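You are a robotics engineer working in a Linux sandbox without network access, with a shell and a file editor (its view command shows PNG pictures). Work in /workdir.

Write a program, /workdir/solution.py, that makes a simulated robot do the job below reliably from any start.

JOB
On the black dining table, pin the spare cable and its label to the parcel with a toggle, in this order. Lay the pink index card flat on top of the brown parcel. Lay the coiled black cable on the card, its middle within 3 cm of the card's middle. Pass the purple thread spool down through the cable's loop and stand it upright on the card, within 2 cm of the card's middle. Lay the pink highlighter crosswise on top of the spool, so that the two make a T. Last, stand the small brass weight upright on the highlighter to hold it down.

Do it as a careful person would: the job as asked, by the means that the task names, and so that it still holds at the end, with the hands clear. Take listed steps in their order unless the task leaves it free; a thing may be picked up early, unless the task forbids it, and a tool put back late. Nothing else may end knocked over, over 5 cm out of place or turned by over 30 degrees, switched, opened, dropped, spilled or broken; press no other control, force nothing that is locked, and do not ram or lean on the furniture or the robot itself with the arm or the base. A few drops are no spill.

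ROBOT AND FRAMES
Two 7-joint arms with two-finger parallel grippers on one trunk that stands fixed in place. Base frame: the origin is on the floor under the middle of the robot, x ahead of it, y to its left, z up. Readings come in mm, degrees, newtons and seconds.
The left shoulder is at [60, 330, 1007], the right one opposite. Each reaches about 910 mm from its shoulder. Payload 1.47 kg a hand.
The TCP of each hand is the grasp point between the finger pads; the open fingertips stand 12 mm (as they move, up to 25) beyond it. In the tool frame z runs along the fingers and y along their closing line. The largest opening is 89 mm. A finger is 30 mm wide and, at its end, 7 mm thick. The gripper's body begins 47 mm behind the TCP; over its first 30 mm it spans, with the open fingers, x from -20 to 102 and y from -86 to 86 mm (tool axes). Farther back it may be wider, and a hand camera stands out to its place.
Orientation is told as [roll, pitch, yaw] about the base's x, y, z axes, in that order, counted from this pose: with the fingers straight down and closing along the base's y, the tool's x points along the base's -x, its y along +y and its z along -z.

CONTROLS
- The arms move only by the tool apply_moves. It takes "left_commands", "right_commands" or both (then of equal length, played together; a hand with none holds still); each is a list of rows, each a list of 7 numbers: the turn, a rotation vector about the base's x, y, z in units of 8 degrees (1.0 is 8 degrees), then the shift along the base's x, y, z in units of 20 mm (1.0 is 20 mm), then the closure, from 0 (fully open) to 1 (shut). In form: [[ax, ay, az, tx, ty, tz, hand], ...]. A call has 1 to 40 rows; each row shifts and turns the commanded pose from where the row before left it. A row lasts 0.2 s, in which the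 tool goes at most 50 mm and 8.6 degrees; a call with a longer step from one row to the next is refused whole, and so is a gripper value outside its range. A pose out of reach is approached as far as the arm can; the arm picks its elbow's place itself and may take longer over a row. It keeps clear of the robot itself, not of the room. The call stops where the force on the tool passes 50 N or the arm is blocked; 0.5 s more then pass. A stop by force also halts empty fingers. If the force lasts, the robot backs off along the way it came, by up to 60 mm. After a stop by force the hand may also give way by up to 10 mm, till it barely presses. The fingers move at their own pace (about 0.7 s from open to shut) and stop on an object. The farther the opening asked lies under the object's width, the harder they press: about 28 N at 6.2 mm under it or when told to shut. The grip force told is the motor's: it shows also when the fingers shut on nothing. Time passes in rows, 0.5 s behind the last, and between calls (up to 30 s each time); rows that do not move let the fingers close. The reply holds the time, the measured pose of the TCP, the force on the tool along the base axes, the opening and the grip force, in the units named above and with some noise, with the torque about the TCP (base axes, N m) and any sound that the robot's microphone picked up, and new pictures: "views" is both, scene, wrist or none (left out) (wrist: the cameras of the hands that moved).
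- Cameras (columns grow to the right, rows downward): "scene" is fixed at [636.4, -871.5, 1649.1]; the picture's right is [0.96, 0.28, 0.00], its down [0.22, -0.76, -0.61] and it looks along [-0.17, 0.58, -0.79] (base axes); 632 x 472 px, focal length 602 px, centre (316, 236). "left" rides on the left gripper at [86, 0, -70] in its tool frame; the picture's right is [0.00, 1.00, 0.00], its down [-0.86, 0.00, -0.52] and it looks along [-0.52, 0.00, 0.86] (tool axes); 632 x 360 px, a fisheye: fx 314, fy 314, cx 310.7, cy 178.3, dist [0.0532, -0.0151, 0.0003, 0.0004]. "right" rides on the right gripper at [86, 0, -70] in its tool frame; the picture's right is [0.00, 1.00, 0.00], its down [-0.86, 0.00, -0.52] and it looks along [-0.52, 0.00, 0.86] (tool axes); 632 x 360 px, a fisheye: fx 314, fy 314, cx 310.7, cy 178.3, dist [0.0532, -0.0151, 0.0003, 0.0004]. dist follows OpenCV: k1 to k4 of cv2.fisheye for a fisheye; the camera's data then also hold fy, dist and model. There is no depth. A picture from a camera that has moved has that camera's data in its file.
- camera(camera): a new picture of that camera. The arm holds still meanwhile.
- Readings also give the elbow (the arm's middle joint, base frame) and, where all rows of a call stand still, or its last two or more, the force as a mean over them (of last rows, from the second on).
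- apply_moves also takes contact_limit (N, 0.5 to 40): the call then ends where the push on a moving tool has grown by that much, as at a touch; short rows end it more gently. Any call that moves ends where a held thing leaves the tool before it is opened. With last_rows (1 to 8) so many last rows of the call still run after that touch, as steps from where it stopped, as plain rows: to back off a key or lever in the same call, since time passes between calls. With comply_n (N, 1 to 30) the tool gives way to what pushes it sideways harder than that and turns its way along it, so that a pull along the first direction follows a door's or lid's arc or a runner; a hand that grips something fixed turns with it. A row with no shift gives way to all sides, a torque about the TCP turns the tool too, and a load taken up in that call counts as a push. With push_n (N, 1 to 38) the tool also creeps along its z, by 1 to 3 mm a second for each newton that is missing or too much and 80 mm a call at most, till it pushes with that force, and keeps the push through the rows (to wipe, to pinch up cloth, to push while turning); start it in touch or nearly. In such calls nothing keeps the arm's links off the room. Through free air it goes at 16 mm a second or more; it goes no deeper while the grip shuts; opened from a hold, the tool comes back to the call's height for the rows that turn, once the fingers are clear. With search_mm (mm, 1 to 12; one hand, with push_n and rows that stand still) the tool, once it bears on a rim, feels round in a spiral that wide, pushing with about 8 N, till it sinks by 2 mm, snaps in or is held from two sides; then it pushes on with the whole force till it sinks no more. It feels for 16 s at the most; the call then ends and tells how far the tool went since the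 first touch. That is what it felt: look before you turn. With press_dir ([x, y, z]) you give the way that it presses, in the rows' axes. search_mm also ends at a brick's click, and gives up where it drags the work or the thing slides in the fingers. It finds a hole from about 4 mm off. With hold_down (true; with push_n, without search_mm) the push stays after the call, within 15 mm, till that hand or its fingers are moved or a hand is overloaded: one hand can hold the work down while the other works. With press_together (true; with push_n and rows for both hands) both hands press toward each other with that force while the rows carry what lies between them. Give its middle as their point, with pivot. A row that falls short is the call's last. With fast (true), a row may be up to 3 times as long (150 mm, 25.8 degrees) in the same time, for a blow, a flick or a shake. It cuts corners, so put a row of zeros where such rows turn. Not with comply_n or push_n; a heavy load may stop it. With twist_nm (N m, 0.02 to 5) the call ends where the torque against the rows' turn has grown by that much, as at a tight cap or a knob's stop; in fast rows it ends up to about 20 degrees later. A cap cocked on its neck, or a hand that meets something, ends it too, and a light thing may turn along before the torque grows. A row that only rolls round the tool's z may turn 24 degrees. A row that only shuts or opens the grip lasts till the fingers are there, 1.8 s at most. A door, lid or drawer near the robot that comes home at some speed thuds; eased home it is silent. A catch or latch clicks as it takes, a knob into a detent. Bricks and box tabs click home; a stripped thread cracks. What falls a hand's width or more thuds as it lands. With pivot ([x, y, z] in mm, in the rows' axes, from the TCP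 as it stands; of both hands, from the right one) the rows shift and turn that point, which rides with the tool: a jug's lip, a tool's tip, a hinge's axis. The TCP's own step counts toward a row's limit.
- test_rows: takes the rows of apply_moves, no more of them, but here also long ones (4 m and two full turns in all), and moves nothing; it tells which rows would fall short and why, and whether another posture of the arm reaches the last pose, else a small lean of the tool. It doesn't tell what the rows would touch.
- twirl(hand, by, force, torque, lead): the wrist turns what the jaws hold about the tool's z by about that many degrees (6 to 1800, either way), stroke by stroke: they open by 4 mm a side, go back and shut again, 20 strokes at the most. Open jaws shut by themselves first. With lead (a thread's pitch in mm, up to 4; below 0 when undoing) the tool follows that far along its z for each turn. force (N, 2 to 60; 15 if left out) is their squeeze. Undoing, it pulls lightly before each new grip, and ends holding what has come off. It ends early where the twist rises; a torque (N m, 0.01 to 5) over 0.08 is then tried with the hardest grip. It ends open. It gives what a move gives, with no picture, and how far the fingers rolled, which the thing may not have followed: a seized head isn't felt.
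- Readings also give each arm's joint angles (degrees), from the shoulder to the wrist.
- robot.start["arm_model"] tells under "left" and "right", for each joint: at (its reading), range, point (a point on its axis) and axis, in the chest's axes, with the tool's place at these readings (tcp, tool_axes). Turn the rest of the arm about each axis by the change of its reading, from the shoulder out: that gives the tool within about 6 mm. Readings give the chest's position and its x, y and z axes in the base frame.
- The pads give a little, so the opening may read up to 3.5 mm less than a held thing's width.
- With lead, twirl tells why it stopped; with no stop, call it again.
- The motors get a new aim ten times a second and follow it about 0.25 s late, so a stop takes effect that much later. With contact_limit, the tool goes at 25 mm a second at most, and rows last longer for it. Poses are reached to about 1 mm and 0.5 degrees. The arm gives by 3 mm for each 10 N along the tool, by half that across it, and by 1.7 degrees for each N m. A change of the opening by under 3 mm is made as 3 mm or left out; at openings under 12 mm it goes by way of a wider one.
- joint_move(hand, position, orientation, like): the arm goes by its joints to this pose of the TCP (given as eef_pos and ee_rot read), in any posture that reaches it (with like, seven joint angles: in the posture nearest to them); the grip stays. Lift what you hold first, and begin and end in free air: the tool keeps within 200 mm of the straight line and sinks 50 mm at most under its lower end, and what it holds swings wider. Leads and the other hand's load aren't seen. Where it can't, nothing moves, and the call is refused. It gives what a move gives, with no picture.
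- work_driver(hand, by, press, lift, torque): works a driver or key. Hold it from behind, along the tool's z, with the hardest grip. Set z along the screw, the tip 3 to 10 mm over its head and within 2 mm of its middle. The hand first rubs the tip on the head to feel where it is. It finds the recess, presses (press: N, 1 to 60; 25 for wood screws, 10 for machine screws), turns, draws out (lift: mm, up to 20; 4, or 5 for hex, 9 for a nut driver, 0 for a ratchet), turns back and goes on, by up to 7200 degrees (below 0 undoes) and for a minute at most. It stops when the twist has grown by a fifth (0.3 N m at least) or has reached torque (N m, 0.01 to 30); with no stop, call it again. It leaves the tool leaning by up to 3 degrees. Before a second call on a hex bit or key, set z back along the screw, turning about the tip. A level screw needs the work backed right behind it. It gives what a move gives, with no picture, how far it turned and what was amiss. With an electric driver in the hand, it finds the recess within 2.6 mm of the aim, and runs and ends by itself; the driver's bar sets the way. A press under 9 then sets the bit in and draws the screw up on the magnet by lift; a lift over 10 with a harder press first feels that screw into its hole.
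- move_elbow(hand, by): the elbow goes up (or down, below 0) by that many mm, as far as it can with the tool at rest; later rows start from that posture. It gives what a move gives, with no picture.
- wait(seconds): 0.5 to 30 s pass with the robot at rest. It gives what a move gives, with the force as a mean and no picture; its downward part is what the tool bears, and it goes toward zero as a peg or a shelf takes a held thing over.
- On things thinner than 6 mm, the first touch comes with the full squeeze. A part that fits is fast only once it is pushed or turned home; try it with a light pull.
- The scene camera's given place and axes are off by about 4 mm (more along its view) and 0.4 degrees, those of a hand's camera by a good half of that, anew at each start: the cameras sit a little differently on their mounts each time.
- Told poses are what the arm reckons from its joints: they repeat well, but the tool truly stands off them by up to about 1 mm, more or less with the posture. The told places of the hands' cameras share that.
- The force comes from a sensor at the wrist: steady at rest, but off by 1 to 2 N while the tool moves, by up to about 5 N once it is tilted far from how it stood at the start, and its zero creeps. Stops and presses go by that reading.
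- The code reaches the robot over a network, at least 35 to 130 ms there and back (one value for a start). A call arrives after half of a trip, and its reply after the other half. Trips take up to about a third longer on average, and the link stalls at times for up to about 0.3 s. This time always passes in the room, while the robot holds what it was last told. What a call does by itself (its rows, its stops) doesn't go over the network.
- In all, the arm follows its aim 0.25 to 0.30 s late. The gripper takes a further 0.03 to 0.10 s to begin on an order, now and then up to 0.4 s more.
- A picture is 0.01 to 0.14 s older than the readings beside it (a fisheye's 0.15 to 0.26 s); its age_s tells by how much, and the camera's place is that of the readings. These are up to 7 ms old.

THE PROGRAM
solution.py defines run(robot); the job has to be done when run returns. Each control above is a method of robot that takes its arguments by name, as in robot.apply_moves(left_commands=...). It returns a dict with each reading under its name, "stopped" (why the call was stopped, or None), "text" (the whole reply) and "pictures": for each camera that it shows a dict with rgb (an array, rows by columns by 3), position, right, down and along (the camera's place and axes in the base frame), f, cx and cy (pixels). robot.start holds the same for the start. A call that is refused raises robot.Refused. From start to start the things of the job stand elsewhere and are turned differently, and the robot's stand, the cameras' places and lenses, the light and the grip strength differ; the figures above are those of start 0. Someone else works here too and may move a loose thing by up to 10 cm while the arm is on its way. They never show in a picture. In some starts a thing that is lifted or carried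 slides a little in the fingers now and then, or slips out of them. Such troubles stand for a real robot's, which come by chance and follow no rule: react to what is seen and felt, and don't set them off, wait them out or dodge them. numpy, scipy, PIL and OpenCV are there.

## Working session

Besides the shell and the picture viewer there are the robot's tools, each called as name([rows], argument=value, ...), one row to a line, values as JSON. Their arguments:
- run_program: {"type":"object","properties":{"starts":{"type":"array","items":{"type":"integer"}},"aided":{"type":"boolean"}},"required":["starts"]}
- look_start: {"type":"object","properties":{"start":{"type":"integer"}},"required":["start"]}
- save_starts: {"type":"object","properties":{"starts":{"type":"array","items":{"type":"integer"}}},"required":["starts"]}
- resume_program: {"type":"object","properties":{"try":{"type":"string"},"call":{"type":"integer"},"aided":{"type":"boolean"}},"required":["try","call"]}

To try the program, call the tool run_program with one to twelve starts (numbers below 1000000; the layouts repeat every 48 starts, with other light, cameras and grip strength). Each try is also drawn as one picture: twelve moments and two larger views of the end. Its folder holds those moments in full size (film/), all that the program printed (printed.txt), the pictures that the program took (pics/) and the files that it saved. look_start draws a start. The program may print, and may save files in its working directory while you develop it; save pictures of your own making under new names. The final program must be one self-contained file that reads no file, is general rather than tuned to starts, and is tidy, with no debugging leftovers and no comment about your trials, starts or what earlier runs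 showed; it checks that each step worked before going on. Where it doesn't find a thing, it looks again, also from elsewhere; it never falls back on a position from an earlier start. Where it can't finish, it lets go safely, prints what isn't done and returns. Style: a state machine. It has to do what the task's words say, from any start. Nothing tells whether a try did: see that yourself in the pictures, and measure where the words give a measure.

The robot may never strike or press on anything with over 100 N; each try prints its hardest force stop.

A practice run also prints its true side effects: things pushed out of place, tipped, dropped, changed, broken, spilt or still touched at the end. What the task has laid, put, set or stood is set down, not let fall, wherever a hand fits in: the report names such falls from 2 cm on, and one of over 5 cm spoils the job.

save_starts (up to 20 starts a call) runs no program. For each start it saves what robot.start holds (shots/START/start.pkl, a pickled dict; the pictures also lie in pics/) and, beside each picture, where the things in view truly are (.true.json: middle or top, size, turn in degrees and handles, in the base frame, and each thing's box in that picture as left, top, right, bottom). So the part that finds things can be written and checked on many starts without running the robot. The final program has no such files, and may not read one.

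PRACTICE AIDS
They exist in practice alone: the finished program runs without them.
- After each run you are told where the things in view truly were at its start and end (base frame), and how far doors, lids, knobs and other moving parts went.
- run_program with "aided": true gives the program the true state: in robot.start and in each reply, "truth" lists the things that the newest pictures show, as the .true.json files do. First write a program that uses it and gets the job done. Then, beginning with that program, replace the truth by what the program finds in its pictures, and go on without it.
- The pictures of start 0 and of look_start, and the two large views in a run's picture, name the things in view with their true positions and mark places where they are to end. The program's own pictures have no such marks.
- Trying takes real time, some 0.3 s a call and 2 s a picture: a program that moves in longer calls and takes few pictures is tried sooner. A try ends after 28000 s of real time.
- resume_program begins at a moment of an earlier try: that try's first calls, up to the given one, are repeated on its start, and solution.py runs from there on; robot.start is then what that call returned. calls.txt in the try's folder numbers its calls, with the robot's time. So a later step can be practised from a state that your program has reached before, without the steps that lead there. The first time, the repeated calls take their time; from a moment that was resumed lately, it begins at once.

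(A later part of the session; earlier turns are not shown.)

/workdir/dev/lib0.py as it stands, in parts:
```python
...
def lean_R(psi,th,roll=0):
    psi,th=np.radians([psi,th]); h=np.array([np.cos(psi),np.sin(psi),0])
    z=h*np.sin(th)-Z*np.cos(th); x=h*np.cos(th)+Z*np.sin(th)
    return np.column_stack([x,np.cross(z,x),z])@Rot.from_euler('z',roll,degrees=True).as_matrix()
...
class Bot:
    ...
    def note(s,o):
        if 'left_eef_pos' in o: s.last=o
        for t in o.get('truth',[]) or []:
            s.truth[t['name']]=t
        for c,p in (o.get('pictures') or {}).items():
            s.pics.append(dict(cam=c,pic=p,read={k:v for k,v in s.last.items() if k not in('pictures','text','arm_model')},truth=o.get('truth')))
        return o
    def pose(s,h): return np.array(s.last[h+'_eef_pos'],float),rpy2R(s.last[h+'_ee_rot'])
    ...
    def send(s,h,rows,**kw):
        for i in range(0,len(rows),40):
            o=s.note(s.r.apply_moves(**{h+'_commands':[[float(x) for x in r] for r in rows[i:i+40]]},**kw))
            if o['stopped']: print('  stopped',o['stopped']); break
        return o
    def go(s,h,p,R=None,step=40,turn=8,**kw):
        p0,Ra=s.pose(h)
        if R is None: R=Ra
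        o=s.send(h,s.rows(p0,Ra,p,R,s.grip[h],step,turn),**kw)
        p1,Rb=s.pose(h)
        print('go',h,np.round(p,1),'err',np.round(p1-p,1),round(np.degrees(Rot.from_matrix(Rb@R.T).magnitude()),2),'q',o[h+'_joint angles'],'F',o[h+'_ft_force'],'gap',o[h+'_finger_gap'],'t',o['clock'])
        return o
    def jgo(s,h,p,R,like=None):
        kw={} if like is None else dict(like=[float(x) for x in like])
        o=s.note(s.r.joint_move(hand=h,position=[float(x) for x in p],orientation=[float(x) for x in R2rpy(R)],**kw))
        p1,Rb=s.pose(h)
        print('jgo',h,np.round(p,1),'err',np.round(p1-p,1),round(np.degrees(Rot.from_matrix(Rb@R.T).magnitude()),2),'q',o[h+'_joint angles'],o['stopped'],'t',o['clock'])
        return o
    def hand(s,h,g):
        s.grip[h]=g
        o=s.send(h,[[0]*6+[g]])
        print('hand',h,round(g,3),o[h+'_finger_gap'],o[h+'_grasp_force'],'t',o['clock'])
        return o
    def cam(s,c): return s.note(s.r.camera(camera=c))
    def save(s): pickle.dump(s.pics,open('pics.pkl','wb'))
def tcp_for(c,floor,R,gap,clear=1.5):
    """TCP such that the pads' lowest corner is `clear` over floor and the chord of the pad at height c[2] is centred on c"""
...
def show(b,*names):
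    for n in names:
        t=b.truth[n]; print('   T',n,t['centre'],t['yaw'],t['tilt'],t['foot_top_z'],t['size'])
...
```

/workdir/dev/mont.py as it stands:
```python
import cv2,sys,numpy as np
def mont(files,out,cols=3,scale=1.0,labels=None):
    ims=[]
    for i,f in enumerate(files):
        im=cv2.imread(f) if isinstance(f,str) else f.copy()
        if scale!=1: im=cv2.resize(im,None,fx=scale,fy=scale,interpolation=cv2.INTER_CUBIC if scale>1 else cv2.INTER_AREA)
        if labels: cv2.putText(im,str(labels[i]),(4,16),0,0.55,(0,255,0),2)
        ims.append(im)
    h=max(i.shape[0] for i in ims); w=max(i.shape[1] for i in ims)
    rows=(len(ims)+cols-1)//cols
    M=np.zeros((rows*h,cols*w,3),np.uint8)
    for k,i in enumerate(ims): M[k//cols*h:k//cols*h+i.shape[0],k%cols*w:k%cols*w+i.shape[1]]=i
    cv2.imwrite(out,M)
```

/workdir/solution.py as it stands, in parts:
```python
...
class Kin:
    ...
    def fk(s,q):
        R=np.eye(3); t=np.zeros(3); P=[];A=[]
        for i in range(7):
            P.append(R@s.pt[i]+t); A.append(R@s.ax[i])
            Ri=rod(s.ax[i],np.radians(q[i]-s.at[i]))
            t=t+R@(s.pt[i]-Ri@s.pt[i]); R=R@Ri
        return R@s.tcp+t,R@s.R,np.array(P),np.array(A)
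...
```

View /workdir/view/a.png

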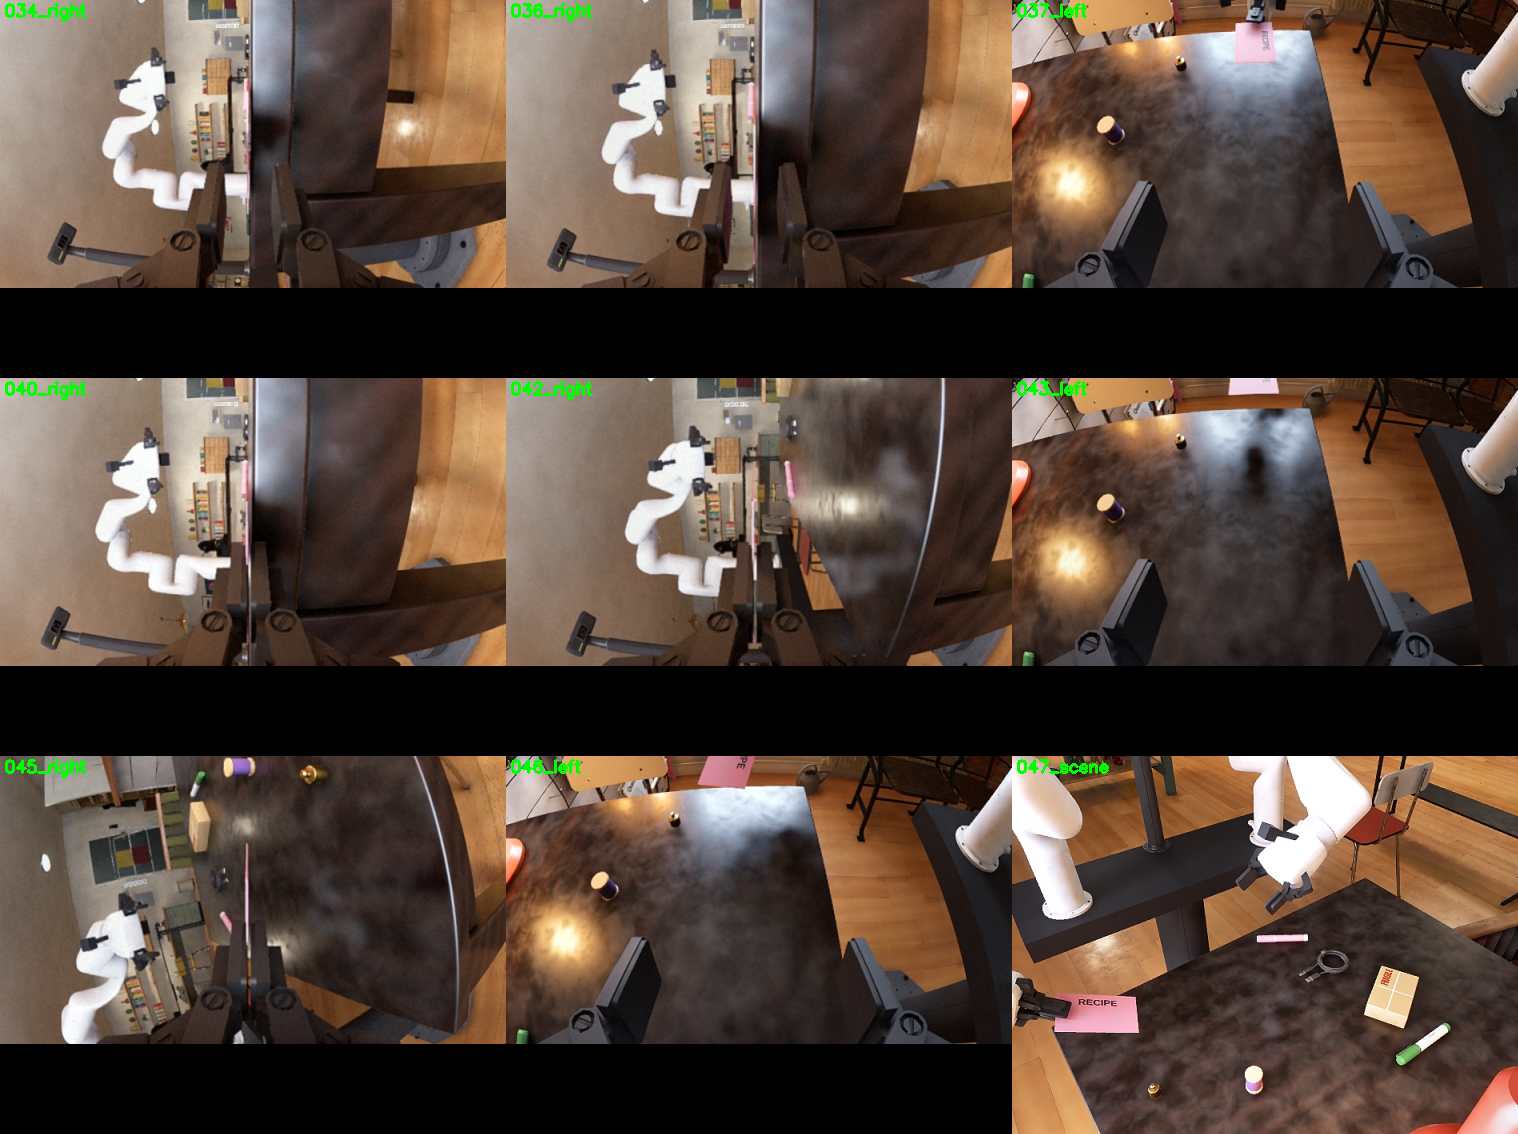

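```bash
cd /workdir; python3 - <<'E'
import json,numpy as np
for i in range(48):
    t=json.load(open(f'shots/{i}/pics/000_scene.true.json'))['things'][:6]
    out=[];D={}
    for th in t:
        c=np.array(th['centre'][:2]); 
        if 'cable' in th['name']: c=c+[0,22]
        dl=np.linalg.norm(c-[60,330]); dr=np.linalg.norm(c-[60,-330]); D[th['name'].split()[-1]]=(dl,dr)
    both={k:min(max(v[0],D['parcel'][0]),max(v[1],D['parcel'][1])) for k,v in D.items()}
    print(i,'parcel %d/%d'%D['parcel'],' '.join('%s %d/%d'%(k,*D[k]) for k,v in both.items() if v>835 and k!='parcel' and v>both['parcel']))
E
cat > dev/e6.py <<'E'
import io,contextlib
def run(robot):
    b=Bot(robot)
    b.jgo('right',[500,-200,950],lean_R(30,20),like=[0,0,0,110,0,60,0])
    b.jgo('left',[500,250,1000],lean_R(0,31),like=[0,0,0,110,0,60,0])
    h='left'; N='coiled cable'
    def quiet(): return contextlib.redirect_stdout(io.StringIO())
    for psi,th,side in [(0,20,1),(-20,45,1),(-45,30,-1),(-90,20,0)]:
      with quiet():
        R=lean_R(psi,th); b.hand(h,1-(32 if side else 89)/89)
        b.go(h,np.array(b.truth[N]['centre'])+[0,0,100],R); b.cam(h)
        t=b.truth[N]; a=np.radians(t['yaw']); c=np.array(t['centre'])-23*np.array([np.cos(a),np.sin(a),0])
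        c=c-side*27*R[:,1]; c[2]=746
        p=tcp_for(c,740,R,12 if side else 66)
        b.go(h,p+[0,0,30],R); o1=b.go(h,p,R,step=3,contact_limit=3); b.cam(h); o=b.hand(h,1-(5 if side else 60)/89); b.cam(h)
      print(psi,th,side,o1['stopped'],o['left_finger_gap'],o['left_grasp_force']); print('   T',t); show(b,N)
      with quiet():
        o=b.go(h,p+[0,0,60],R,step=10); b.cam(h)
      print(o['left_finger_gap'],o['left_ft_force']); show(b,N)
      with quiet():
        b.go(h,p+[0,0,4],R,step=10); b.go(h,p-[0,0,2],R,step=.7,contact_limit=1.5); b.hand(h,1-(24 if side else 80)/89); b.go(h,p+[0,0,60],R,step=10)
    b.go(h,[500,300,1000],lean_R(0,31))
    h='right'
    with quiet():
        T={k:np.array(v['centre']) for k,v in b.truth.items()}
        R=lean_R(58,22); p=tcp_for(T['highlighter'],740,R,17); b.hand(h,.5)
        b.go(h,p+[0,0,40],R); b.go(h,p,R,step=10); b.hand(h,1-12/89); b.go(h,p+[0,0,80],R,step=15)
        R=lean_R(0,22); c=T['thread spool']+[0,0,28]; p=tcp_for(c,780,R,17)
        b.go(h,p+[0,0,30],R);b.go(h,p+[0,0,4],R,step=10); b.go(h,p+[0,0,-3],R,step=.7,contact_limit=1.5)
        b.hand(h,1-24/89); b.go(h,p+[0,0,60],R,step=10); b.hand(h,.5)
        pw=tcp_for(T['brass weight']-[0,0,2],740,R,19,3)
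        b.go(h,pw+[0,0,100],R); b.go(h,pw,R,step=10); b.hand(h,1-14/89); b.go(h,pw+[0,0,100],R,step=15)
    for off in [1,2,3,4,5,6,7]:
      with quiet():
        p=tcp_for(np.array([c[0],c[1]+off,797+11]),797,R,19,3)
        b.go(h,p+[0,0,20],R);b.go(h,p+[0,0,4],R,step=10); b.go(h,p+[0,0,3],R,step=10)
        b.go(h,p+[0,0,-3],R,step=.7,contact_limit=1.5); pp=b.pose(h)[0]
        b.hand(h,1-27/89); robot.wait(seconds=8); b.cam(h)
      print(off,pp-p); show(b,'highlighter','brass weight')
      if b.truth['brass weight']['tilt']>10: break
      with quiet(): b.hand(h,1-14/89); b.go(h,pp+[0,0,20],R,step=10)
E
cat dev/lib0.py dev/e6.py > solution.py
```

```text
0 parcel 810/778 
1 parcel 544/740 
2 parcel 586/644 
3 parcel 758/860 spool 909/735 weight 943/640
4 parcel 982/861 
5 parcel 788/840 card 872/509 weight 867/811
6 parcel 523/684 
7 parcel 803/597 
8 parcel 873/805 cable 659/856
9 parcel 774/726 
10 parcel 807/771 
11 parcel 756/765 
12 parcel 925/811 cable 672/876
13 parcel 806/714 weight 893/846
14 parcel 912/835 
15 parcel 667/640 
16 parcel 683/721 
17 parcel 555/490 
18 parcel 819/781 
19 parcel 840/797 
20 parcel 780/831 
21 parcel 721/692 
22 parcel 802/853 weight 882/739
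23 parcel 754/871 
24 parcel 774/788 
25 parcel 795/746 
26 parcel 768/822 
27 parcel 817/812 
28 parcel 859/801 cable 666/917
29 parcel 736/562 
30 parcel 838/665 cable 790/854
31 parcel 714/841 
32 parcel 807/697 
33 parcel 821/703 
34 parcel 902/820 cable 828/1024
35 parcel 854/749 highlighter 541/843 weight 750/845
36 parcel 716/776 
37 parcel 818/772 
38 parcel 777/777 
39 parcel 751/693 
40 parcel 781/625 weight 976/843
41 parcel 755/720 weight 877/854
42 parcel 726/671 
43 parcel 751/752 
44 parcel 732/613 
45 parcel 794/705 
46 parcel 487/647 
47 parcel 804/915 cable 859/796 spool 921/738 weight 843/864
```

run_program(starts=[3], aided=true)

```text
start 3: the program ran to its end; ended at 232 s after 137 calls; force stops 0; side effects: none; picture: runs/009_start3/film.png
truly, at the start (base frame, mm): index card middle [658.0, -193.0, 741.0], turned 97.0 degrees; small parcel middle [790.0, 125.0, 757.0], turned 119.0 degrees; coiled cable middle [636.0, 82.0, 747.0], turned -90.0 degrees; thread spool middle [787.0, -216.0, 760.0], turned -99.0 degrees; highlighter middle [506.0, 54.0, 748.0], turned -122.0 degrees; brass weight middle [700.0, -363.0, 753.0], turned -126.0 degrees
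truly, at the end (base frame, mm): index card middle [658.0, -193.0, 741.0], turned 97.0 degrees; small parcel middle [790.0, 125.0, 757.0], turned 119.0 degrees; coiled cable middle [640.0, 86.0, 747.0], turned -95.0 degrees; thread spool middle [785.0, -210.0, 760.0], turned -98.0 degrees; highlighter middle [789.0, -283.0, 748.0], turned 180.0 degrees; brass weight middle [791.0, -211.0, 793.0], turned -127.0 degrees; marker pen middle [901.0, 90.0, 749.0], turned -90.0 degrees; orange reading lamp middle [1150.0, -280.0, 957.0], turned -142.0 degrees; reading lamp head middle [1102.0, -219.0, 1065.0], turned to 0.0 degrees (shut -50.0, open 0.0)
truly, parts that move: reading lamp head turns from -50 (shut) to 0 (open) degrees: 0 at the start, 0 to 0 on the way, 0 at the end
}
   T coiled cable [635.0, 85.0, 747.0] -92.0 0 [740.0, 754.0] [112.0, 69.0, 14.0]
12.0 [-0.3, -1.3, 1.8]
   T coiled cable [635.0, 85.0, 806.0] -92.0 0 [798.0, 813.0] [112.0, 69.0, 14.0]
-45 30 -1 None 14.5 18.6
   T {'name': 'coiled cable', 'centre': [635.0, 85.0, 747.0], 'size': [112.0, 69.0, 14.0], 'yaw': -92.0, 'tilt': 0, 'foot_top_z': [740.0, 754.0]}
   T coiled cable [639.0, 87.0, 747.0] -95.0 1 [739.0, 755.0] [112.0, 69.0, 14.0]
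14.5 [0.6, -0.6, 1.1]
   T coiled cable [639.0, 88.0, 807.0] -96.0 1 [798.0, 816.0] [112.0, 69.0, 14.0]
-90 20 0 None 70.8 22.0
   T {'name': 'coiled cable', 'centre': [639.0, 86.0, 747.0], 'size': [112.0, 69.0, 14.0], 'yaw': -95.0, 'tilt': 0, 'foot_top_z': [740.0, 754.0]}
   T coiled cable [640.0, 86.0, 747.0] -95.0 0 [740.0, 754.0] [112.0, 69.0, 14.0]
70.8 [0.3, -0.1, 0.0]
   T coiled cable [639.0, 87.0, 806.0] -95.0 0 [799.0, 813.0] [112.0, 69.0, 14.0]
go left [ 500  300 1000] err [ 0.3  0.1 -0.2] 0.52 q [-130.6, 34.4, 137.6, 145.7, -46.8, 36.8, 38.5] F [-0.5, -1.3, 1.2] gap 80.0 t 80.2
1 [ 0.52576202 -0.1        -1.3593723 ]
   T highlighter [788.0, -216.0, 788.0] 179.0 0 [779.0, 797.0] [122.0, 17.0, 17.0]
   T brass weight [789.0, -215.0, 809.0] -126.0 0 [796.0, 823.0] [19.0, 19.0, 27.0]
2 [ 0.62576202 -0.2        -1.6593723 ]
   T highlighter [789.0, -283.0, 748.0] 180.0 144 [736.0, 761.0] [122.0, 17.0, 17.0]
   T brass weight [791.0, -218.0, 793.0] -127.0 0 [780.0, 807.0] [19.0, 19.0, 27.0]
3 [-0.57423798 -0.4        -3.3593723 ]
   T highlighter [789.0, -283.0, 748.0] 180.0 144 [736.0, 761.0] [122.0, 17.0, 17.0]
   T brass weight [791.0, -215.0, 793.0] -127.0 0 [780.0, 807.0] [19.0, 19.0, 27.0]
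4 [-0.67423798  0.6        -2.2593723 ]
   T highlighter [789.0, -283.0, 748.0] 180.0 144 [736.0, 761.0] [122.0, 17.0, 17.0]
   T brass weight [791.0, -214.0, 793.0] -127.0 0 [780.0, 807.0] [19.0, 19.0, 27.0]
5 [-0.27423798 -0.1        -3.5593723 ]
   T highlighter [789.0, -283.0, 748.0] 180.0 144 [736.0, 761.0] [122.0, 17.0, 17.0]
   T brass weight [791.0, -213.0, 793.0] -127.0 0 [780.0, 807.0] [19.0, 19.0, 27.0]
6 [-0.07423798  0.1        -3.1593723 ]
   T highlighter [789.0, -283.0, 748.0] 180.0 144 [736.0, 761.0] [122.0, 17.0, 17.0]
   T brass weight [791.0, -212.0, 793.0] -127.0 0 [780.0, 807.0] [19.0, 19.0, 27.0]
7 [-0.77423798  0.5        -2.5593723 ]
   T highlighter [789.0, -283.0, 748.0] 180.0 144 [736.0, 761.0] [122.0, 17.0, 17.0]
   T brass weight [791.0, -212.0, 793.0] -127.0 0 [780.0, 807.0] [19.0, 19.0, 27.0]
```

```bash
cd /workdir; head -14 runs/009_start3/printed.txt | cut -c1-150
python3 -c "
import sys,glob; sys.path.insert(0,'dev')
from mont import *
f=sorted(glob.glob('runs/009_start3/pics/*_left.png'))[1:]
g=sorted(glob.glob('runs/009_start3/pics/*_right.png'))[1:3]
f=[f[i] for i in (1,2,3,5,6,7,9,10,11,15)]+g
ims=[cv2.imread(x)[80:360,150:470] for x in f]
mont(ims,'view/a.png',6,1,[x[-13:] for x in f])
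"
```

```text
jgo right [ 500 -200  950] err [-0.3 -0.4 -0.4] 0.19 q [-7.4, -13.7, 22.0, 139.9, 18.2, 34.7, -28.3] None t 3.0
jgo left [ 500  250 1000] err [0.  0.5 0.2] 0.31 q [21.3, -24.4, -9.7, 146.6, -20.7, 28.5, 27.3] None t 7.3
0 20 1 stopped in row 10 (left hand): the force on the tool changed by as much as was asked; the commanded pose now lies on the row's line, as far alo
   T {'name': 'coiled cable', 'centre': [636.0, 82.0, 747.0], 'size': [112.0, 69.0, 14.0], 'yaw': -90.0, 'tilt': 0, 'foot_top_z': [740.0, 754.0]}
   T coiled cable [643.0, 83.0, 747.0] -82.0 0 [740.0, 754.0] [112.0, 69.0, 14.0]
14.1 [-0.2, -0.9, 0.4]
   T coiled cable [637.0, 83.0, 802.0] -87.0 3 [792.0, 811.0] [112.0, 69.0, 14.0]
-20 45 1 None 12.0 15.5
   T {'name': 'coiled cable', 'centre': [638.0, 83.0, 747.0], 'size': [112.0, 69.0, 14.0], 'yaw': -88.0, 'tilt': 0, 'foot_top_z': [740.0, 754.0]}
   T coiled cable [635.0, 85.0, 747.0] -92.0 0 [740.0, 754.0] [112.0, 69.0, 14.0]
12.0 [-0.3, -1.3, 1.8]
   T coiled cable [635.0, 85.0, 806.0] -92.0 0 [798.0, 813.0] [112.0, 69.0, 14.0]
-45 30 -1 None 14.5 18.6
   T {'name': 'coiled cable', 'centre': [635.0, 85.0, 747.0], 'size': [112.0, 69.0, 14.0], 'yaw': -92.0, 'tilt': 0, 'foot_top_z': [740.0, 754.0]}
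```

View /workdir/view/a.png

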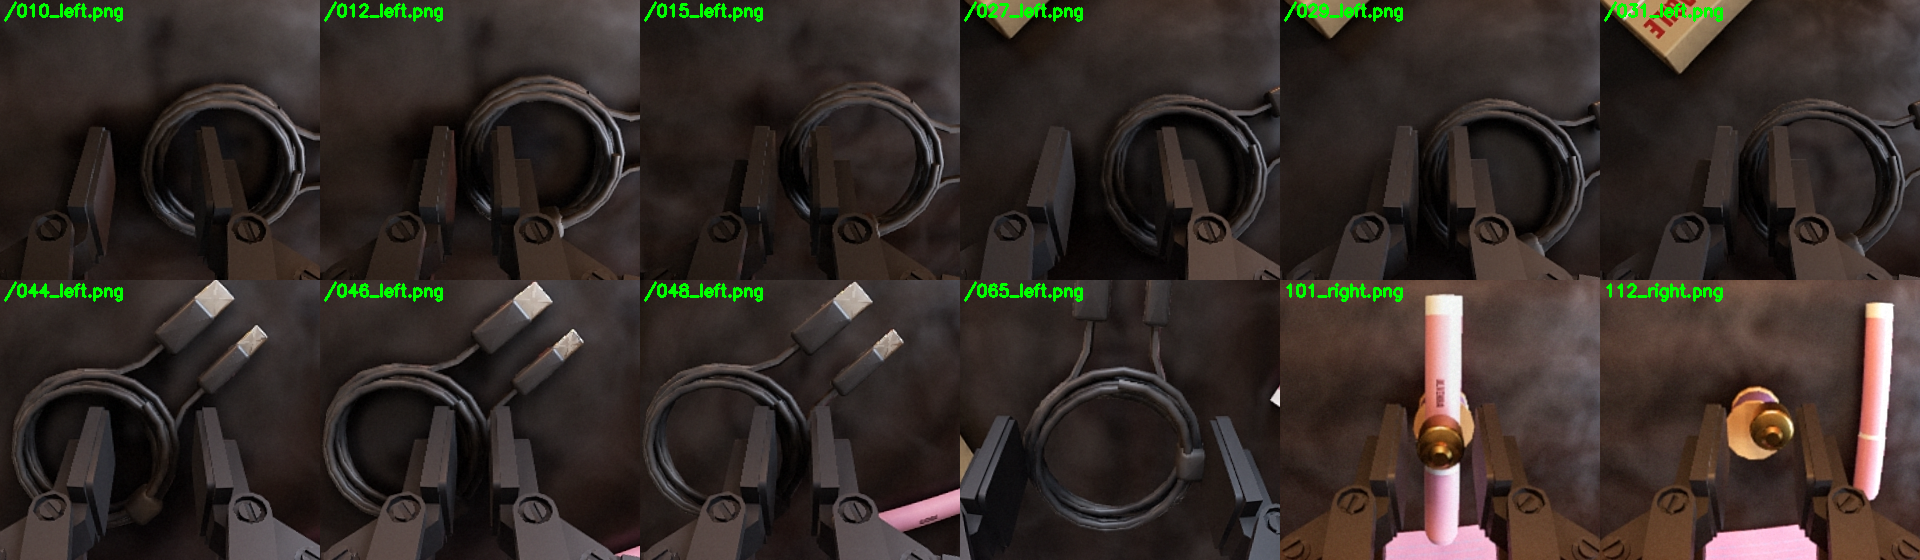

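```bash
cd /workdir; cat > dev/e7.py <<'E'
import io,contextlib
def quiet(): return contextlib.redirect_stdout(io.StringIO())
def run(robot):
    b=Bot(robot); h='right'
    with quiet():
        b.jgo('right',[500,-200,950],lean_R(30,20),like=[0,0,0,110,0,60,0])
        b.jgo('left',[500,350,1050],lean_R(0,31),like=[0,0,0,110,0,60,0])
        T={k:np.array(v['centre']) for k,v in b.truth.items()}
        R=lean_R(58,22); p=tcp_for(T['highlighter'],740,R,17); b.hand(h,.5)
        b.go(h,p+[0,0,40],R); b.go(h,p,R,step=10); b.hand(h,1-12/89); b.go(h,p+[0,0,80],R,step=15)
        R=lean_R(0,22); c=T['thread spool']+[0,0,28]; p=tcp_for(c,780,R,17)
        b.go(h,p+[0,0,30],R);b.go(h,p+[0,0,8],R,step=10)
    def rel(d,n=1,**kw):
        o=b.send(h,[[0,0,0]+list(np.array(d)/20/n)+[b.grip[h]]]*n,**kw); print('rel',d,n,np.round(b.pose(h)[0]-p,1),o['right_ee_rot'],o['right_ft_force'],o['stopped'] and 'stop'); return o
    for d in [[0,0,0]]*4+[[0,.3,0]]*4+[[0,-.3,0]]*4: rel(d)
    for i in range(3):
        b.note(robot.wait(seconds=1)); print('wait',np.round(b.pose(h)[0]-p,1))
    for i in range(4): rel([0,0,-1],2)
    rel([0,0,-8],16,contact_limit=1.0)
    y0=b.pose(h)[0][1]; b.cam(h)
    with quiet(): b.hand(h,1-24/89)
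    print('after open',np.round(b.pose(h)[0]-p,1)); b.cam(h)
    with quiet():
        b.go(h,p+[0,0,60],R,step=10); b.hand(h,.5)
        pw=tcp_for(T['brass weight']-[0,0,2],740,R,19,3)
        b.go(h,pw+[0,0,100],R); b.go(h,pw,R,step=10); b.hand(h,1-14/89); b.go(h,pw+[0,0,100],R,step=15)
    for off in [0,-.5,.5,-.8,.8,-1.1,1.1,-1.4,1.4,-1.7,1.7,-2,2]:
      with quiet():
        p=tcp_for(np.array([c[0],y0+off,797+11]),797,R,19,3)
        b.go(h,p+[0,0,10],R);b.go(h,p+[0,0,2],R,step=5)
        for i in range(4):
            e=p[1]-b.pose(h)[0][1]
            if abs(e)<.15: break
            rel([0,e,0])
        pa=b.pose(h)[0]
        rel([0,0,-6],12,contact_limit=1.0); pp=b.pose(h)[0]; F=b.last['right_ft_force']; b.cam(h)
        b.hand(h,1-27/89); pq=b.pose(h)[0]; b.cam(h); robot.wait(seconds=15); b.cam(h)
      print(off,i,'y-y0 before/touch/open',np.round([pa[1]-y0,pp[1]-y0,pq[1]-y0],1),'z',np.round(pp[2]-p[2],1),F); show(b,'highlighter','brass weight')
      if b.truth['brass weight']['centre'][2]<805: break
      with quiet(): b.hand(h,1-14/89); b.go(h,pp+[0,0,10],R,step=10)
    b.save()
E
cat dev/lib0.py dev/e7.py > solution.py
```

```text
(no output)
```

run_program(starts=[3], aided=true)

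```text
start 3: the program ran to its end; ended at 179 s after 98 calls; force stops 0; side effects: none; picture: runs/010_start3/film.png
truly, at the start (base frame, mm): index card middle [658.0, -193.0, 741.0], turned 97.0 degrees; small parcel middle [790.0, 125.0, 757.0], turned 119.0 degrees; coiled cable middle [636.0, 82.0, 747.0], turned -90.0 degrees; thread spool middle [787.0, -216.0, 760.0], turned -99.0 degrees; highlighter middle [506.0, 54.0, 748.0], turned -122.0 degrees; brass weight middle [700.0, -363.0, 753.0], turned -126.0 degrees
truly, at the end (base frame, mm): index card middle [658.0, -193.0, 741.0], turned 97.0 degrees; small parcel middle [790.0, 125.0, 757.0], turned 119.0 degrees; coiled cable middle [636.0, 82.0, 747.0], turned -90.0 degrees; thread spool middle [786.0, -213.0, 760.0], turned -98.0 degrees; highlighter middle [782.0, -89.0, 748.0], turned -180.0 degrees; brass weight middle [788.0, -213.0, 793.0], turned -112.0 degrees; marker pen middle [901.0, 90.0, 749.0], turned -90.0 degrees; orange reading lamp middle [1150.0, -280.0, 957.0], turned -142.0 degrees; reading lamp head middle [1102.0, -219.0, 1065.0], turned to 0.0 degrees (shut -50.0, open 0.0)
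truly, parts that move: reading lamp head turns from -50 (shut) to 0 (open) degrees: 0 at the start, 0 to 0 on the way, 0 at the end
6] [-0.3, 21.9, 179.8] [0.0, -0.2, 0.0] None
rel [0, 0.3, 0] 1 [-0.4  0.1  8.6] [-0.3, 21.9, 179.8] [0.0, 0.0, 0.0] None
rel [0, 0.3, 0] 1 [-0.4  0.1  8.6] [-0.3, 21.9, 179.8] [-0.1, -0.1, -0.1] None
rel [0, 0.3, 0] 1 [-0.4  1.4  8.4] [-0.2, 21.9, 179.8] [-0.2, -0.1, -0.4] None
rel [0, 0.3, 0] 1 [-0.4  1.4  8.4] [-0.3, 21.9, 179.8] [0.1, 0.0, -0.3] None
rel [0, -0.3, 0] 1 [-0.4  1.4  8.4] [-0.3, 21.9, 179.8] [-0.2, -0.2, -0.3] None
rel [0, -0.3, 0] 1 [-0.4  1.4  8.4] [-0.3, 21.9, 179.8] [-0.2, -0.1, -0.1] None
rel [0, -0.3, 0] 1 [-0.3  0.3  8.4] [-0.3, 21.9, 179.8] [-0.1, 0.0, -0.3] None
rel [0, -0.3, 0] 1 [-0.3  0.3  8.4] [-0.3, 21.9, 179.8] [-0.1, 0.1, -0.3] None
wait [-0.3  0.3  8.4]
wait [-0.3  0.3  8.4]
wait [-0.3  0.3  8.4]
rel [0, 0, -1] 2 [-0.  -0.1  7.1] [-0.3, 21.9, 179.8] [-0.1, 0.0, 0.1] None
rel [0, 0, -1] 2 [-0.5  0.   6.1] [-0.3, 21.9, 179.8] [-0.2, 0.2, -0.2] None
rel [0, 0, -1] 2 [-0.2  0.   5. ] [-0.3, 21.9, 179.8] [-0.1, 0.1, -0.3] None
rel [0, 0, -1] 2 [-0.3  0.1  3.9] [-0.3, 21.9, 179.8] [-0.3, 0.0, -0.2] None
  stopped stopped in row 11 (right hand): the force on the tool changed by as much as was asked; the commanded pose now lies on the row's line, as far along as the tool got
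rel [0, 0, -8] 16 [-0.   0.   0.6] [-0.3, 21.9, 179.8] [-0.3, 0.0, 0.6] stop
after open [0.1 0.1 0.5]
0 0 y-y0 before/touch/open [ 0.   0.1 -0.1] z -1.8 [-0.1, 0.0, 0.6]
   T highlighter [787.0, -216.0, 788.0] 180.0 0 [779.0, 797.0] [122.0, 17.0, 17.0]
   T brass weight [788.0, -215.0, 809.0] -126.0 0 [796.0, 823.0] [19.0, 19.0, 27.0]
-0.5 3 y-y0 before/touch/open [-1.3 -1.1 -1.2] z -1.9 [0.0, 0.1, 0.1]
   T highlighter [788.0, -215.0, 788.0] 180.0 0 [779.0, 797.0] [122.0, 17.0, 17.0]
   T brass weight [787.0, -221.0, 809.0] -127.0 18 [792.0, 825.0] [19.0, 19.0, 27.0]
0.5 0 y-y0 before/touch/open [0.6 0.2 0.2] z -1.0 [0.2, 0.1, 0.3]
   T highlighter [787.0, -215.0, 788.0] 180.0 0 [779.0, 797.0] [122.0, 17.0, 17.0]
   T brass weight [787.0, -215.0, 809.0] -129.0 0 [796.0, 823.0] [19.0, 19.0, 27.0]
-0.8 3 y-y0 before/touch/open [-0.6 -0.7 -0.7] z -1.3 [-0.1, 0.0, 0.4]
   T highlighter [787.0, -214.0, 788.0] 180.0 1 [779.0, 797.0] [122.0, 17.0, 17.0]
   T brass weight [787.0, -220.0, 808.0] -131.0 19 [791.0, 826.0] [19.0, 19.0, 27.0]
0.8 3 y-y0 before/touch/open [0.8 0.9 1. ] z 0.1 [0.0, 0.0, 0.3]
   T highlighter [782.0, -89.0, 748.0] -180.0 54 [736.0, 760.0] [122.0, 17.0, 17.0]
   T brass weight [788.0, -213.0, 793.0] -112.0 0 [780.0, 807.0] [19.0, 19.0, 27.0]
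```

```bash
cd /workdir; cat runs/010_start3/printed.txt | cut -c1-130
```

```text
rel [0, 0, 0] 1 [-0.4  0.1  8.5] [-0.3, 21.9, 179.8] [0.1, -0.3, 0.1] None
rel [0, 0, 0] 1 [-0.4  0.1  8.6] [-0.3, 21.9, 179.8] [-0.1, -0.2, 0.0] None
rel [0, 0, 0] 1 [-0.4  0.1  8.6] [-0.3, 21.9, 179.8] [0.2, 0.0, 0.0] None
rel [0, 0, 0] 1 [-0.4  0.1  8.6] [-0.3, 21.9, 179.8] [0.0, -0.2, 0.0] None
rel [0, 0.3, 0] 1 [-0.4  0.1  8.6] [-0.3, 21.9, 179.8] [0.0, 0.0, 0.0] None
rel [0, 0.3, 0] 1 [-0.4  0.1  8.6] [-0.3, 21.9, 179.8] [-0.1, -0.1, -0.1] None
rel [0, 0.3, 0] 1 [-0.4  1.4  8.4] [-0.2, 21.9, 179.8] [-0.2, -0.1, -0.4] None
rel [0, 0.3, 0] 1 [-0.4  1.4  8.4] [-0.3, 21.9, 179.8] [0.1, 0.0, -0.3] None
rel [0, -0.3, 0] 1 [-0.4  1.4  8.4] [-0.3, 21.9, 179.8] [-0.2, -0.2, -0.3] None
rel [0, -0.3, 0] 1 [-0.4  1.4  8.4] [-0.3, 21.9, 179.8] [-0.2, -0.1, -0.1] None
rel [0, -0.3, 0] 1 [-0.3  0.3  8.4] [-0.3, 21.9, 179.8] [-0.1, 0.0, -0.3] None
rel [0, -0.3, 0] 1 [-0.3  0.3  8.4] [-0.3, 21.9, 179.8] [-0.1, 0.1, -0.3] None
wait [-0.3  0.3  8.4]
wait [-0.3  0.3  8.4]
wait [-0.3  0.3  8.4]
rel [0, 0, -1] 2 [-0.  -0.1  7.1] [-0.3, 21.9, 179.8] [-0.1, 0.0, 0.1] None
rel [0, 0, -1] 2 [-0.5  0.   6.1] [-0.3, 21.9, 179.8] [-0.2, 0.2, -0.2] None
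rel [0, 0, -1] 2 [-0.2  0.   5. ] [-0.3, 21.9, 179.8] [-0.1, 0.1, -0.3] None
rel [0, 0, -1] 2 [-0.3  0.1  3.9] [-0.3, 21.9, 179.8] [-0.3, 0.0, -0.2] None
  stopped stopped in row 11 (right hand): the force on the tool changed by as much as was asked; the commanded pose now lies on th
rel [0, 0, -8] 16 [-0.   0.   0.6] [-0.3, 21.9, 179.8] [-0.3, 0.0, 0.6] stop
after open [0.1 0.1 0.5]
0 0 y-y0 before/touch/open [ 0.   0.1 -0.1] z -1.8 [-0.1, 0.0, 0.6]
   T highlighter [787.0, -216.0, 788.0] 180.0 0 [779.0, 797.0] [122.0, 17.0, 17.0]
   T brass weight [788.0, -215.0, 809.0] -126.0 0 [796.0, 823.0] [19.0, 19.0, 27.0]
-0.5 3 y-y0 before/touch/open [-1.3 -1.1 -1.2] z -1.9 [0.0, 0.1, 0.1]
   T highlighter [788.0, -215.0, 788.0] 180.0 0 [779.0, 797.0] [122.0, 17.0, 17.0]
   T brass weight [787.0, -221.0, 809.0] -127.0 18 [792.0, 825.0] [19.0, 19.0, 27.0]
0.5 0 y-y0 before/touch/open [0.6 0.2 0.2] z -1.0 [0.2, 0.1, 0.3]
   T highlighter [787.0, -215.0, 788.0] 180.0 0 [779.0, 797.0] [122.0, 17.0, 17.0]
   T brass weight [787.0, -215.0, 809.0] -129.0 0 [796.0, 823.0] [19.0, 19.0, 27.0]
-0.8 3 y-y0 before/touch/open [-0.6 -0.7 -0.7] z -1.3 [-0.1, 0.0, 0.4]
   T highlighter [787.0, -214.0, 788.0] 180.0 1 [779.0, 797.0] [122.0, 17.0, 17.0]
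   T brass weight [787.0, -220.0, 808.0] -131.0 19 [791.0, 826.0] [19.0, 19.0, 27.0]
0.8 3 y-y0 before/touch/open [0.8 0.9 1. ] z 0.1 [0.0, 0.0, 0.3]
   T highlighter [782.0, -89.0, 748.0] -180.0 54 [736.0, 760.0] [122.0, 17.0, 17.0]
   T brass weight [788.0, -213.0, 793.0] -112.0 0 [780.0, 807.0] [19.0, 19.0, 27.0]
```

```bash
cd /workdir
cat > dev/core.py <<'E'
import itertools

import cv2
import numpy as np
from scipy.spatial.transform import Rotation

# ---------------------------------------------------------------- geometry

UP = np.array([0.0, 0.0, 1.0])
TOOL_AT_REST = np.diag([-1.0, 1.0, -1.0])
SIDES = ("left", "right")


def about(axis, degrees):
    """Rotation matrices about the x, y or z axis (0, 1, 2), for one angle or an array of them."""
    a = np.radians(degrees)
    i, j = (axis + 1) % 3, (axis + 2) % 3
    m = np.zeros(np.shape(a) + (3, 3))
    m[..., axis, axis] = 1
    m[..., i, i] = m[..., j, j] = np.cos(a)
    m[..., j, i], m[..., i, j] = np.sin(a), -np.sin(a)
    return m


def wrap(degrees, period=360.0):
    return (degrees + period / 2) % period - period / 2


def way(degrees):
    """The level unit vector with this heading."""
    return about(2, degrees)[..., 0]


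def heading_of(vector):
    return float(np.degrees(np.arctan2(vector[1], vector[0])))


def at_height(point, z):
    return np.array([point[0], point[1], z], float)


def apart(a, b):
    """The distance of two points as seen from above."""
    return float(np.hypot(a[0] - b[0], a[1] - b[1]))


def leaning(heading, lean, roll=0.0):
    """Tool axes with the fingertips swung from straight down toward a heading, the camera ahead of them."""
    return about(2, heading) @ about(1, -lean) @ np.diag([1.0, -1.0, -1.0]) @ about(2, roll)


class Pose:
    """A frame: its origin p and its axes, the columns of R."""

    def __init__(self, p, R):
        self.p, self.R = np.array(p, float), np.array(R, float)

    def __matmul__(self, other):
        return Pose(self.out(other.p), self.R @ other.R)

    def __add__(self, shift):
        return Pose(self.p + shift, self.R)

    def inverse(self):
        return Pose(-self.R.T @ self.p, self.R.T)

    def out(self, points):
        return np.asarray(points, float) @ self.R.T + self.p

    def into(self, points):
        return (np.asarray(points, float) - self.p) @ self.R

    def turn_to(self, other):
        return Rotation.from_matrix(other.R @ self.R.T).as_rotvec(degrees=True)

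    def toward(self, other, share):
        turn = Rotation.from_rotvec(self.turn_to(other) * share, degrees=True).as_matrix()
        return Pose(self.p + (other.p - self.p) * share, turn @ self.R)


# ---------------------------------------------------------------- the robot

OPEN = 89.0
FINGER_HALF_WIDTH, FINGER_THICKNESS = 15.0, 7.0
CAMERA_IN_TOOL = np.array([86.0, 0.0, -70.0])
CAMERA_TILT = 31.0


def tip_reach(gap):
    """How far the fingertips stand beyond the TCP: they ride on links of 55 mm."""
    return np.sqrt(55.0 ** 2 - (gap / 2 - 9.0) ** 2) - 29.3


class Chain:
    """Closed-form kinematics of one arm, from the model that the robot tells."""

    def __init__(self, model, chest):
        points, axes = np.array(model["point"]), np.array(model["axis"])
        frame, origins, signs = Pose(np.zeros(3), np.eye(3)), [], []
        for point, axis, reading in zip(points, axes, model["at"]):
            origins.append(frame.out(point))
            signs.append(np.sign((frame.R @ axis).sum()))
            back = Rotation.from_rotvec(-reading * axis / np.linalg.norm(axis), degrees=True).as_matrix()
            frame = frame @ Pose(point - back @ point, back)
        tool = frame @ Pose(model["tcp"], np.transpose(model["tool_axes"]))
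        self.signs, self.limits, self.tool_axes = np.array(signs), np.array(model["range"]), np.round(tool.R)
        self.shoulder = origins[1] + chest
        self.upper, self.fore, self.hand = origins[3] - origins[1], origins[5] - origins[3], tool.p - origins[5]

    def postures(self, pose, slack=8.0):
        """All postures at a pose, in steps of the last joint: joint angles, elbows and wrists."""
        q7 = np.tile(np.arange(-168.0, 169.0, 4.0), 2)
        hand = pose.R @ self.tool_axes.T @ about(2, -q7)
        wrist = pose.p - hand @ self.hand
        span = wrist - self.shoulder
        a, b, length = np.linalg.norm(self.upper), np.linalg.norm(self.fore), np.linalg.norm(span, axis=1)
        straight = np.arctan2(self.upper[0], self.upper[2]) - np.arctan2(self.fore[0], self.fore[2])
        q4 = np.degrees(straight + np.arccos(np.clip((length ** 2 - a * a - b * b) / (2 * a * b), -1, 1)))
        in_fore, in_hand = about(1, -q4) @ self.upper + self.fore, np.einsum("nij,ni->nj", hand, span)
        sine = -in_hand[:, 1] / in_fore[:, 0]
        q5 = np.degrees(np.arcsin(np.clip(sine, -1, 1)))
        q5[len(q5) // 2:] = wrap(180 - q5[len(q5) // 2:])
        q6 = wrap(np.degrees(np.arctan2(in_fore[:, 0] * np.cos(np.radians(q5)), in_fore[:, 2])
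                             - np.arctan2(in_hand[:, 0], in_hand[:, 2])))
        upper = hand @ about(1, -q6) @ about(2, -q5) @ about(1, -q4)
        lean = np.where(upper[:, 0, 2] < 0, -1.0, 1.0)
        q1 = np.degrees(np.arctan2(lean * upper[:, 1, 2], lean * upper[:, 0, 2]))
        q2 = lean * np.degrees(np.arccos(np.clip(upper[:, 2, 2], -1, 1)))
        q3 = np.degrees(np.arctan2(lean * upper[:, 2, 1], -lean * upper[:, 2, 0]))
        joints = np.stack([q1, q2, q3, q4, q5, q6, q7], 1) * self.signs
        good = ((length < a + b - slack) & (np.abs(sine) < 1)
                & (joints > self.limits[:, 0] + 8).all(1) & (joints < self.limits[:, 1] - 8).all(1))
        return joints[good], (self.shoulder + upper @ self.upper)[good], wrist[good]
E
python3 - <<'E'
import sys; sys.path.insert(0,'dev')
import pickle,time,lib0
from core import *
np.set_printoptions(suppress=True,precision=1,linewidth=200)
s=pickle.load(open('shots/3/start.pkl','rb'))
print(np.abs(leaning(20,30,90)-lib0.lean_R(20,30,90)).max(), tip_reach(40), tip_reach(89), tip_reach(0))
for h in SIDES:
    c=Chain(s['arm_model'][h],s['chest position']); k=lib0.Kin(s,h)
    print(c.signs,c.shoulder,c.upper,c.fore,c.hand,c.tool_axes.ravel())
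    P=Pose([700,-100,800],leaning(10,30))
    t=time.time(); q,e,w=c.postures(P); print(time.time()-t,len(q))
    for i in range(0,len(q),max(1,len(q)//6)):
        f=k.fk(q[i]); print(q[i],f[0]-P.p,np.abs(f[1]-P.R).max().round(3),e[i]-f[2][3])
E
```

```text
1.6653345369377348e-16 24.588774341229918 12.708927622589936 24.958639865002144
[-1.  1. -1.  1. -1.  1. -1.] [  60.   330.1 1006.9] [ 52.5  -0.  292.9] [-77.6  -0.  342.5] [-75.9   0.  246.8] [-1. -0. -0.  0. -1. -0. -0. -0.  1.]
0.0005733966827392578 17
[ 18.8  69.3  43.9  55.2 -75.6  60.4  80. ] [-0.1 -0.1 -0. ] 0.0 [-0. -0.  0.]
[ 34.5  61.6   7.8  57.7 -40.8  46.6  72. ] [-0.1 -0.1 -0. ] 0.0 [0. 0. 0.]
[ 44.5  61.5 -10.7  59.2 -20.3  42.   64. ] [-0.1 -0.2 -0. ] 0.0 [ 0.  0. -0.]
[ 52.3  63.6 -25.   59.8  -2.7  40.5  56. ] [-0.1 -0.2 -0. ] 0.0 [0. 0. 0.]
[ 58.9  67.4 -38.   59.5  14.7  41.2  48. ] [-0.1 -0.2 -0.1] 0.0 [0.1 0.  0. ]
[ 64.7  73.3 -52.4  58.3  33.9  44.7  40. ] [-0.1 -0.2 -0.1] 0.0 [0.1 0.  0. ]
[ 69.7  84.2 -73.9  56.1  60.4  53.6  32. ] [-0.1 -0.1 -0.1] 0.0 [0.1 0.  0. ]
[   9.7   93.9   96.7   56.6 -126.    86.    76. ] [-0.1 -0.  -0.1] 0.0 [ 0.  -0.   0.1]
[  13.6  106.8  120.6   58.6 -150.    95.2   68. ] [-0.1 -0.  -0.1] 0.0 [ 0.  -0.   0.1]
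[1. 1. 1. 1. 1. 1. 1.] [  60.  -329.9 1006.9] [ 52.5  -0.1 293. ] [-77.5   0.  342.4] [-76.   -0.  246.8] [-1. -0.  0.  0. -1. -0.  0. -0.  1.]
0.0003628730773925781 50
[   2.1  103.1  124.6   55.9   40.   -85.2 -144. ] [ 0.  -0.2 -0. ] 0.0 [-0.   0.1 -0. ]
[ 53.9  46.8 -35.1  99.9  52.9  16.2 -24. ] [ 0.  -0.1 -0. ] 0.0 [-0.  0.  0.]
[ 33.1  39.6 -13.3 104.1   7.3   8.    8. ] [ 0. -0. -0.] 0.0 [-0.  0.  0.]
[ 13.6  39.    5.  102.  -35.6  11.2  40. ] [-0. -0. -0.] 0.0 [-0.  0. -0.]
[  43.6  101.5 -120.7   58.   -54.4  -79.7  164. ] [-0.  -0.1 -0.1] 0.0 [-0.   0.1  0. ]
[   0.1   70.6   60.7   60.9   98.1  -55.2 -128. ] [ 0.  -0.1  0. ] 0.0 [ 0.  0. -0.]
[  43.2   68.4  -57.2   59.2 -116.1  -47.2  160. ] [-0.  -0.1 -0.1] 0.0 [-0.  0.  0.]
```

```bash
cd /workdir; cat > dev/e8.py <<'E'
import io,contextlib,sys
sys.path.insert(0,'/workdir/dev')
import core
def quiet(): return contextlib.redirect_stdout(io.StringIO())
def run(robot):
    b=Bot(robot); rng=np.random.default_rng(int(abs(robot.start['left_eef_pos'][0])*10))
    ch={h:core.Chain(robot.start['arm_model'][h],robot.start['chest position']) for h in core.SIDES}
    def like(h,p,R):
        q,e,w=ch[h].postures(core.Pose(p,R))
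        if not len(q): return None
        return q[np.argmin(-e[:,2]/3+np.abs(q[:,2])*.3+np.abs(q[:,4])*.3)]
    def view(h,cam,psi,th,tag,j=False):
        R=lean_R(psi,th); p=np.array(cam,float)-R@core.CAMERA_IN_TOOL
        q=like(h,p,R)
        if q is None: print('no',tag); return
        with quiet():
            if j: b.jgo(h,p,R,like=q)
            else: b.go(h,p,R)
        b.cam(h); b.pics[-1]['tag']=tag
    for h,s in (('left',1),('right',-1)):
        view(h,[430,s*330,1200],0,28,'near',True)
    for h,s in (('left',1),('right',-1)):
        view(h,[480,s*200,1200],0,55,'far')
        with quiet(): b.go(h,[350,s*420,1100],lean_R(0,31))
    b.cam('scene'); b.pics[-1]['tag']='scene'
    names=['index card','small parcel','coiled cable','thread spool','highlighter','brass weight']
    for h,s in (('left',1),('right',-1)):
        used=False
        for n in names:
            c=np.array(b.truth[n]['centre'])
            if (c[1]>0)!=(s>0): continue
            psi=core.heading_of(c-ch[h].shoulder); top=b.truth[n]['foot_top_z'][1]
            if core.apart(c,ch[h].shoulder)<600: psi+=rng.uniform(-30,30)
            view(h,core.at_height(c-core.way(psi)*20+rng.uniform(-15,15,3),990),psi,31,'look '+n); used=True
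            if n in names[2:]:
                th=rng.uniform(10,45) if core.apart(c,ch[h].shoulder)<720 else rng.uniform(35,45); R=lean_R(psi,th)
                p=core.at_height(c+rng.uniform(-3,3,3),top+25)-R[:,2]*25+R[:,0]*8
                with quiet(): b.hand(h,.45)
                view(h,p+R@core.CAMERA_IN_TOOL,psi,th,'hover '+n)
                with quiet(): b.hand(h,0); b.go(h,b.pose(h)[0]+[0,0,80])
        if used:
            with quiet(): b.go(h,[350,s*420,1100],lean_R(0,31))
    print([(k,v['centre'],v['size'],v['foot_top_z'],v['yaw']) for k,v in b.truth.items() if 'lamp' in k])
    b.save()
E
cat dev/lib0.py dev/e8.py > solution.py
```

```text
(no output)
```

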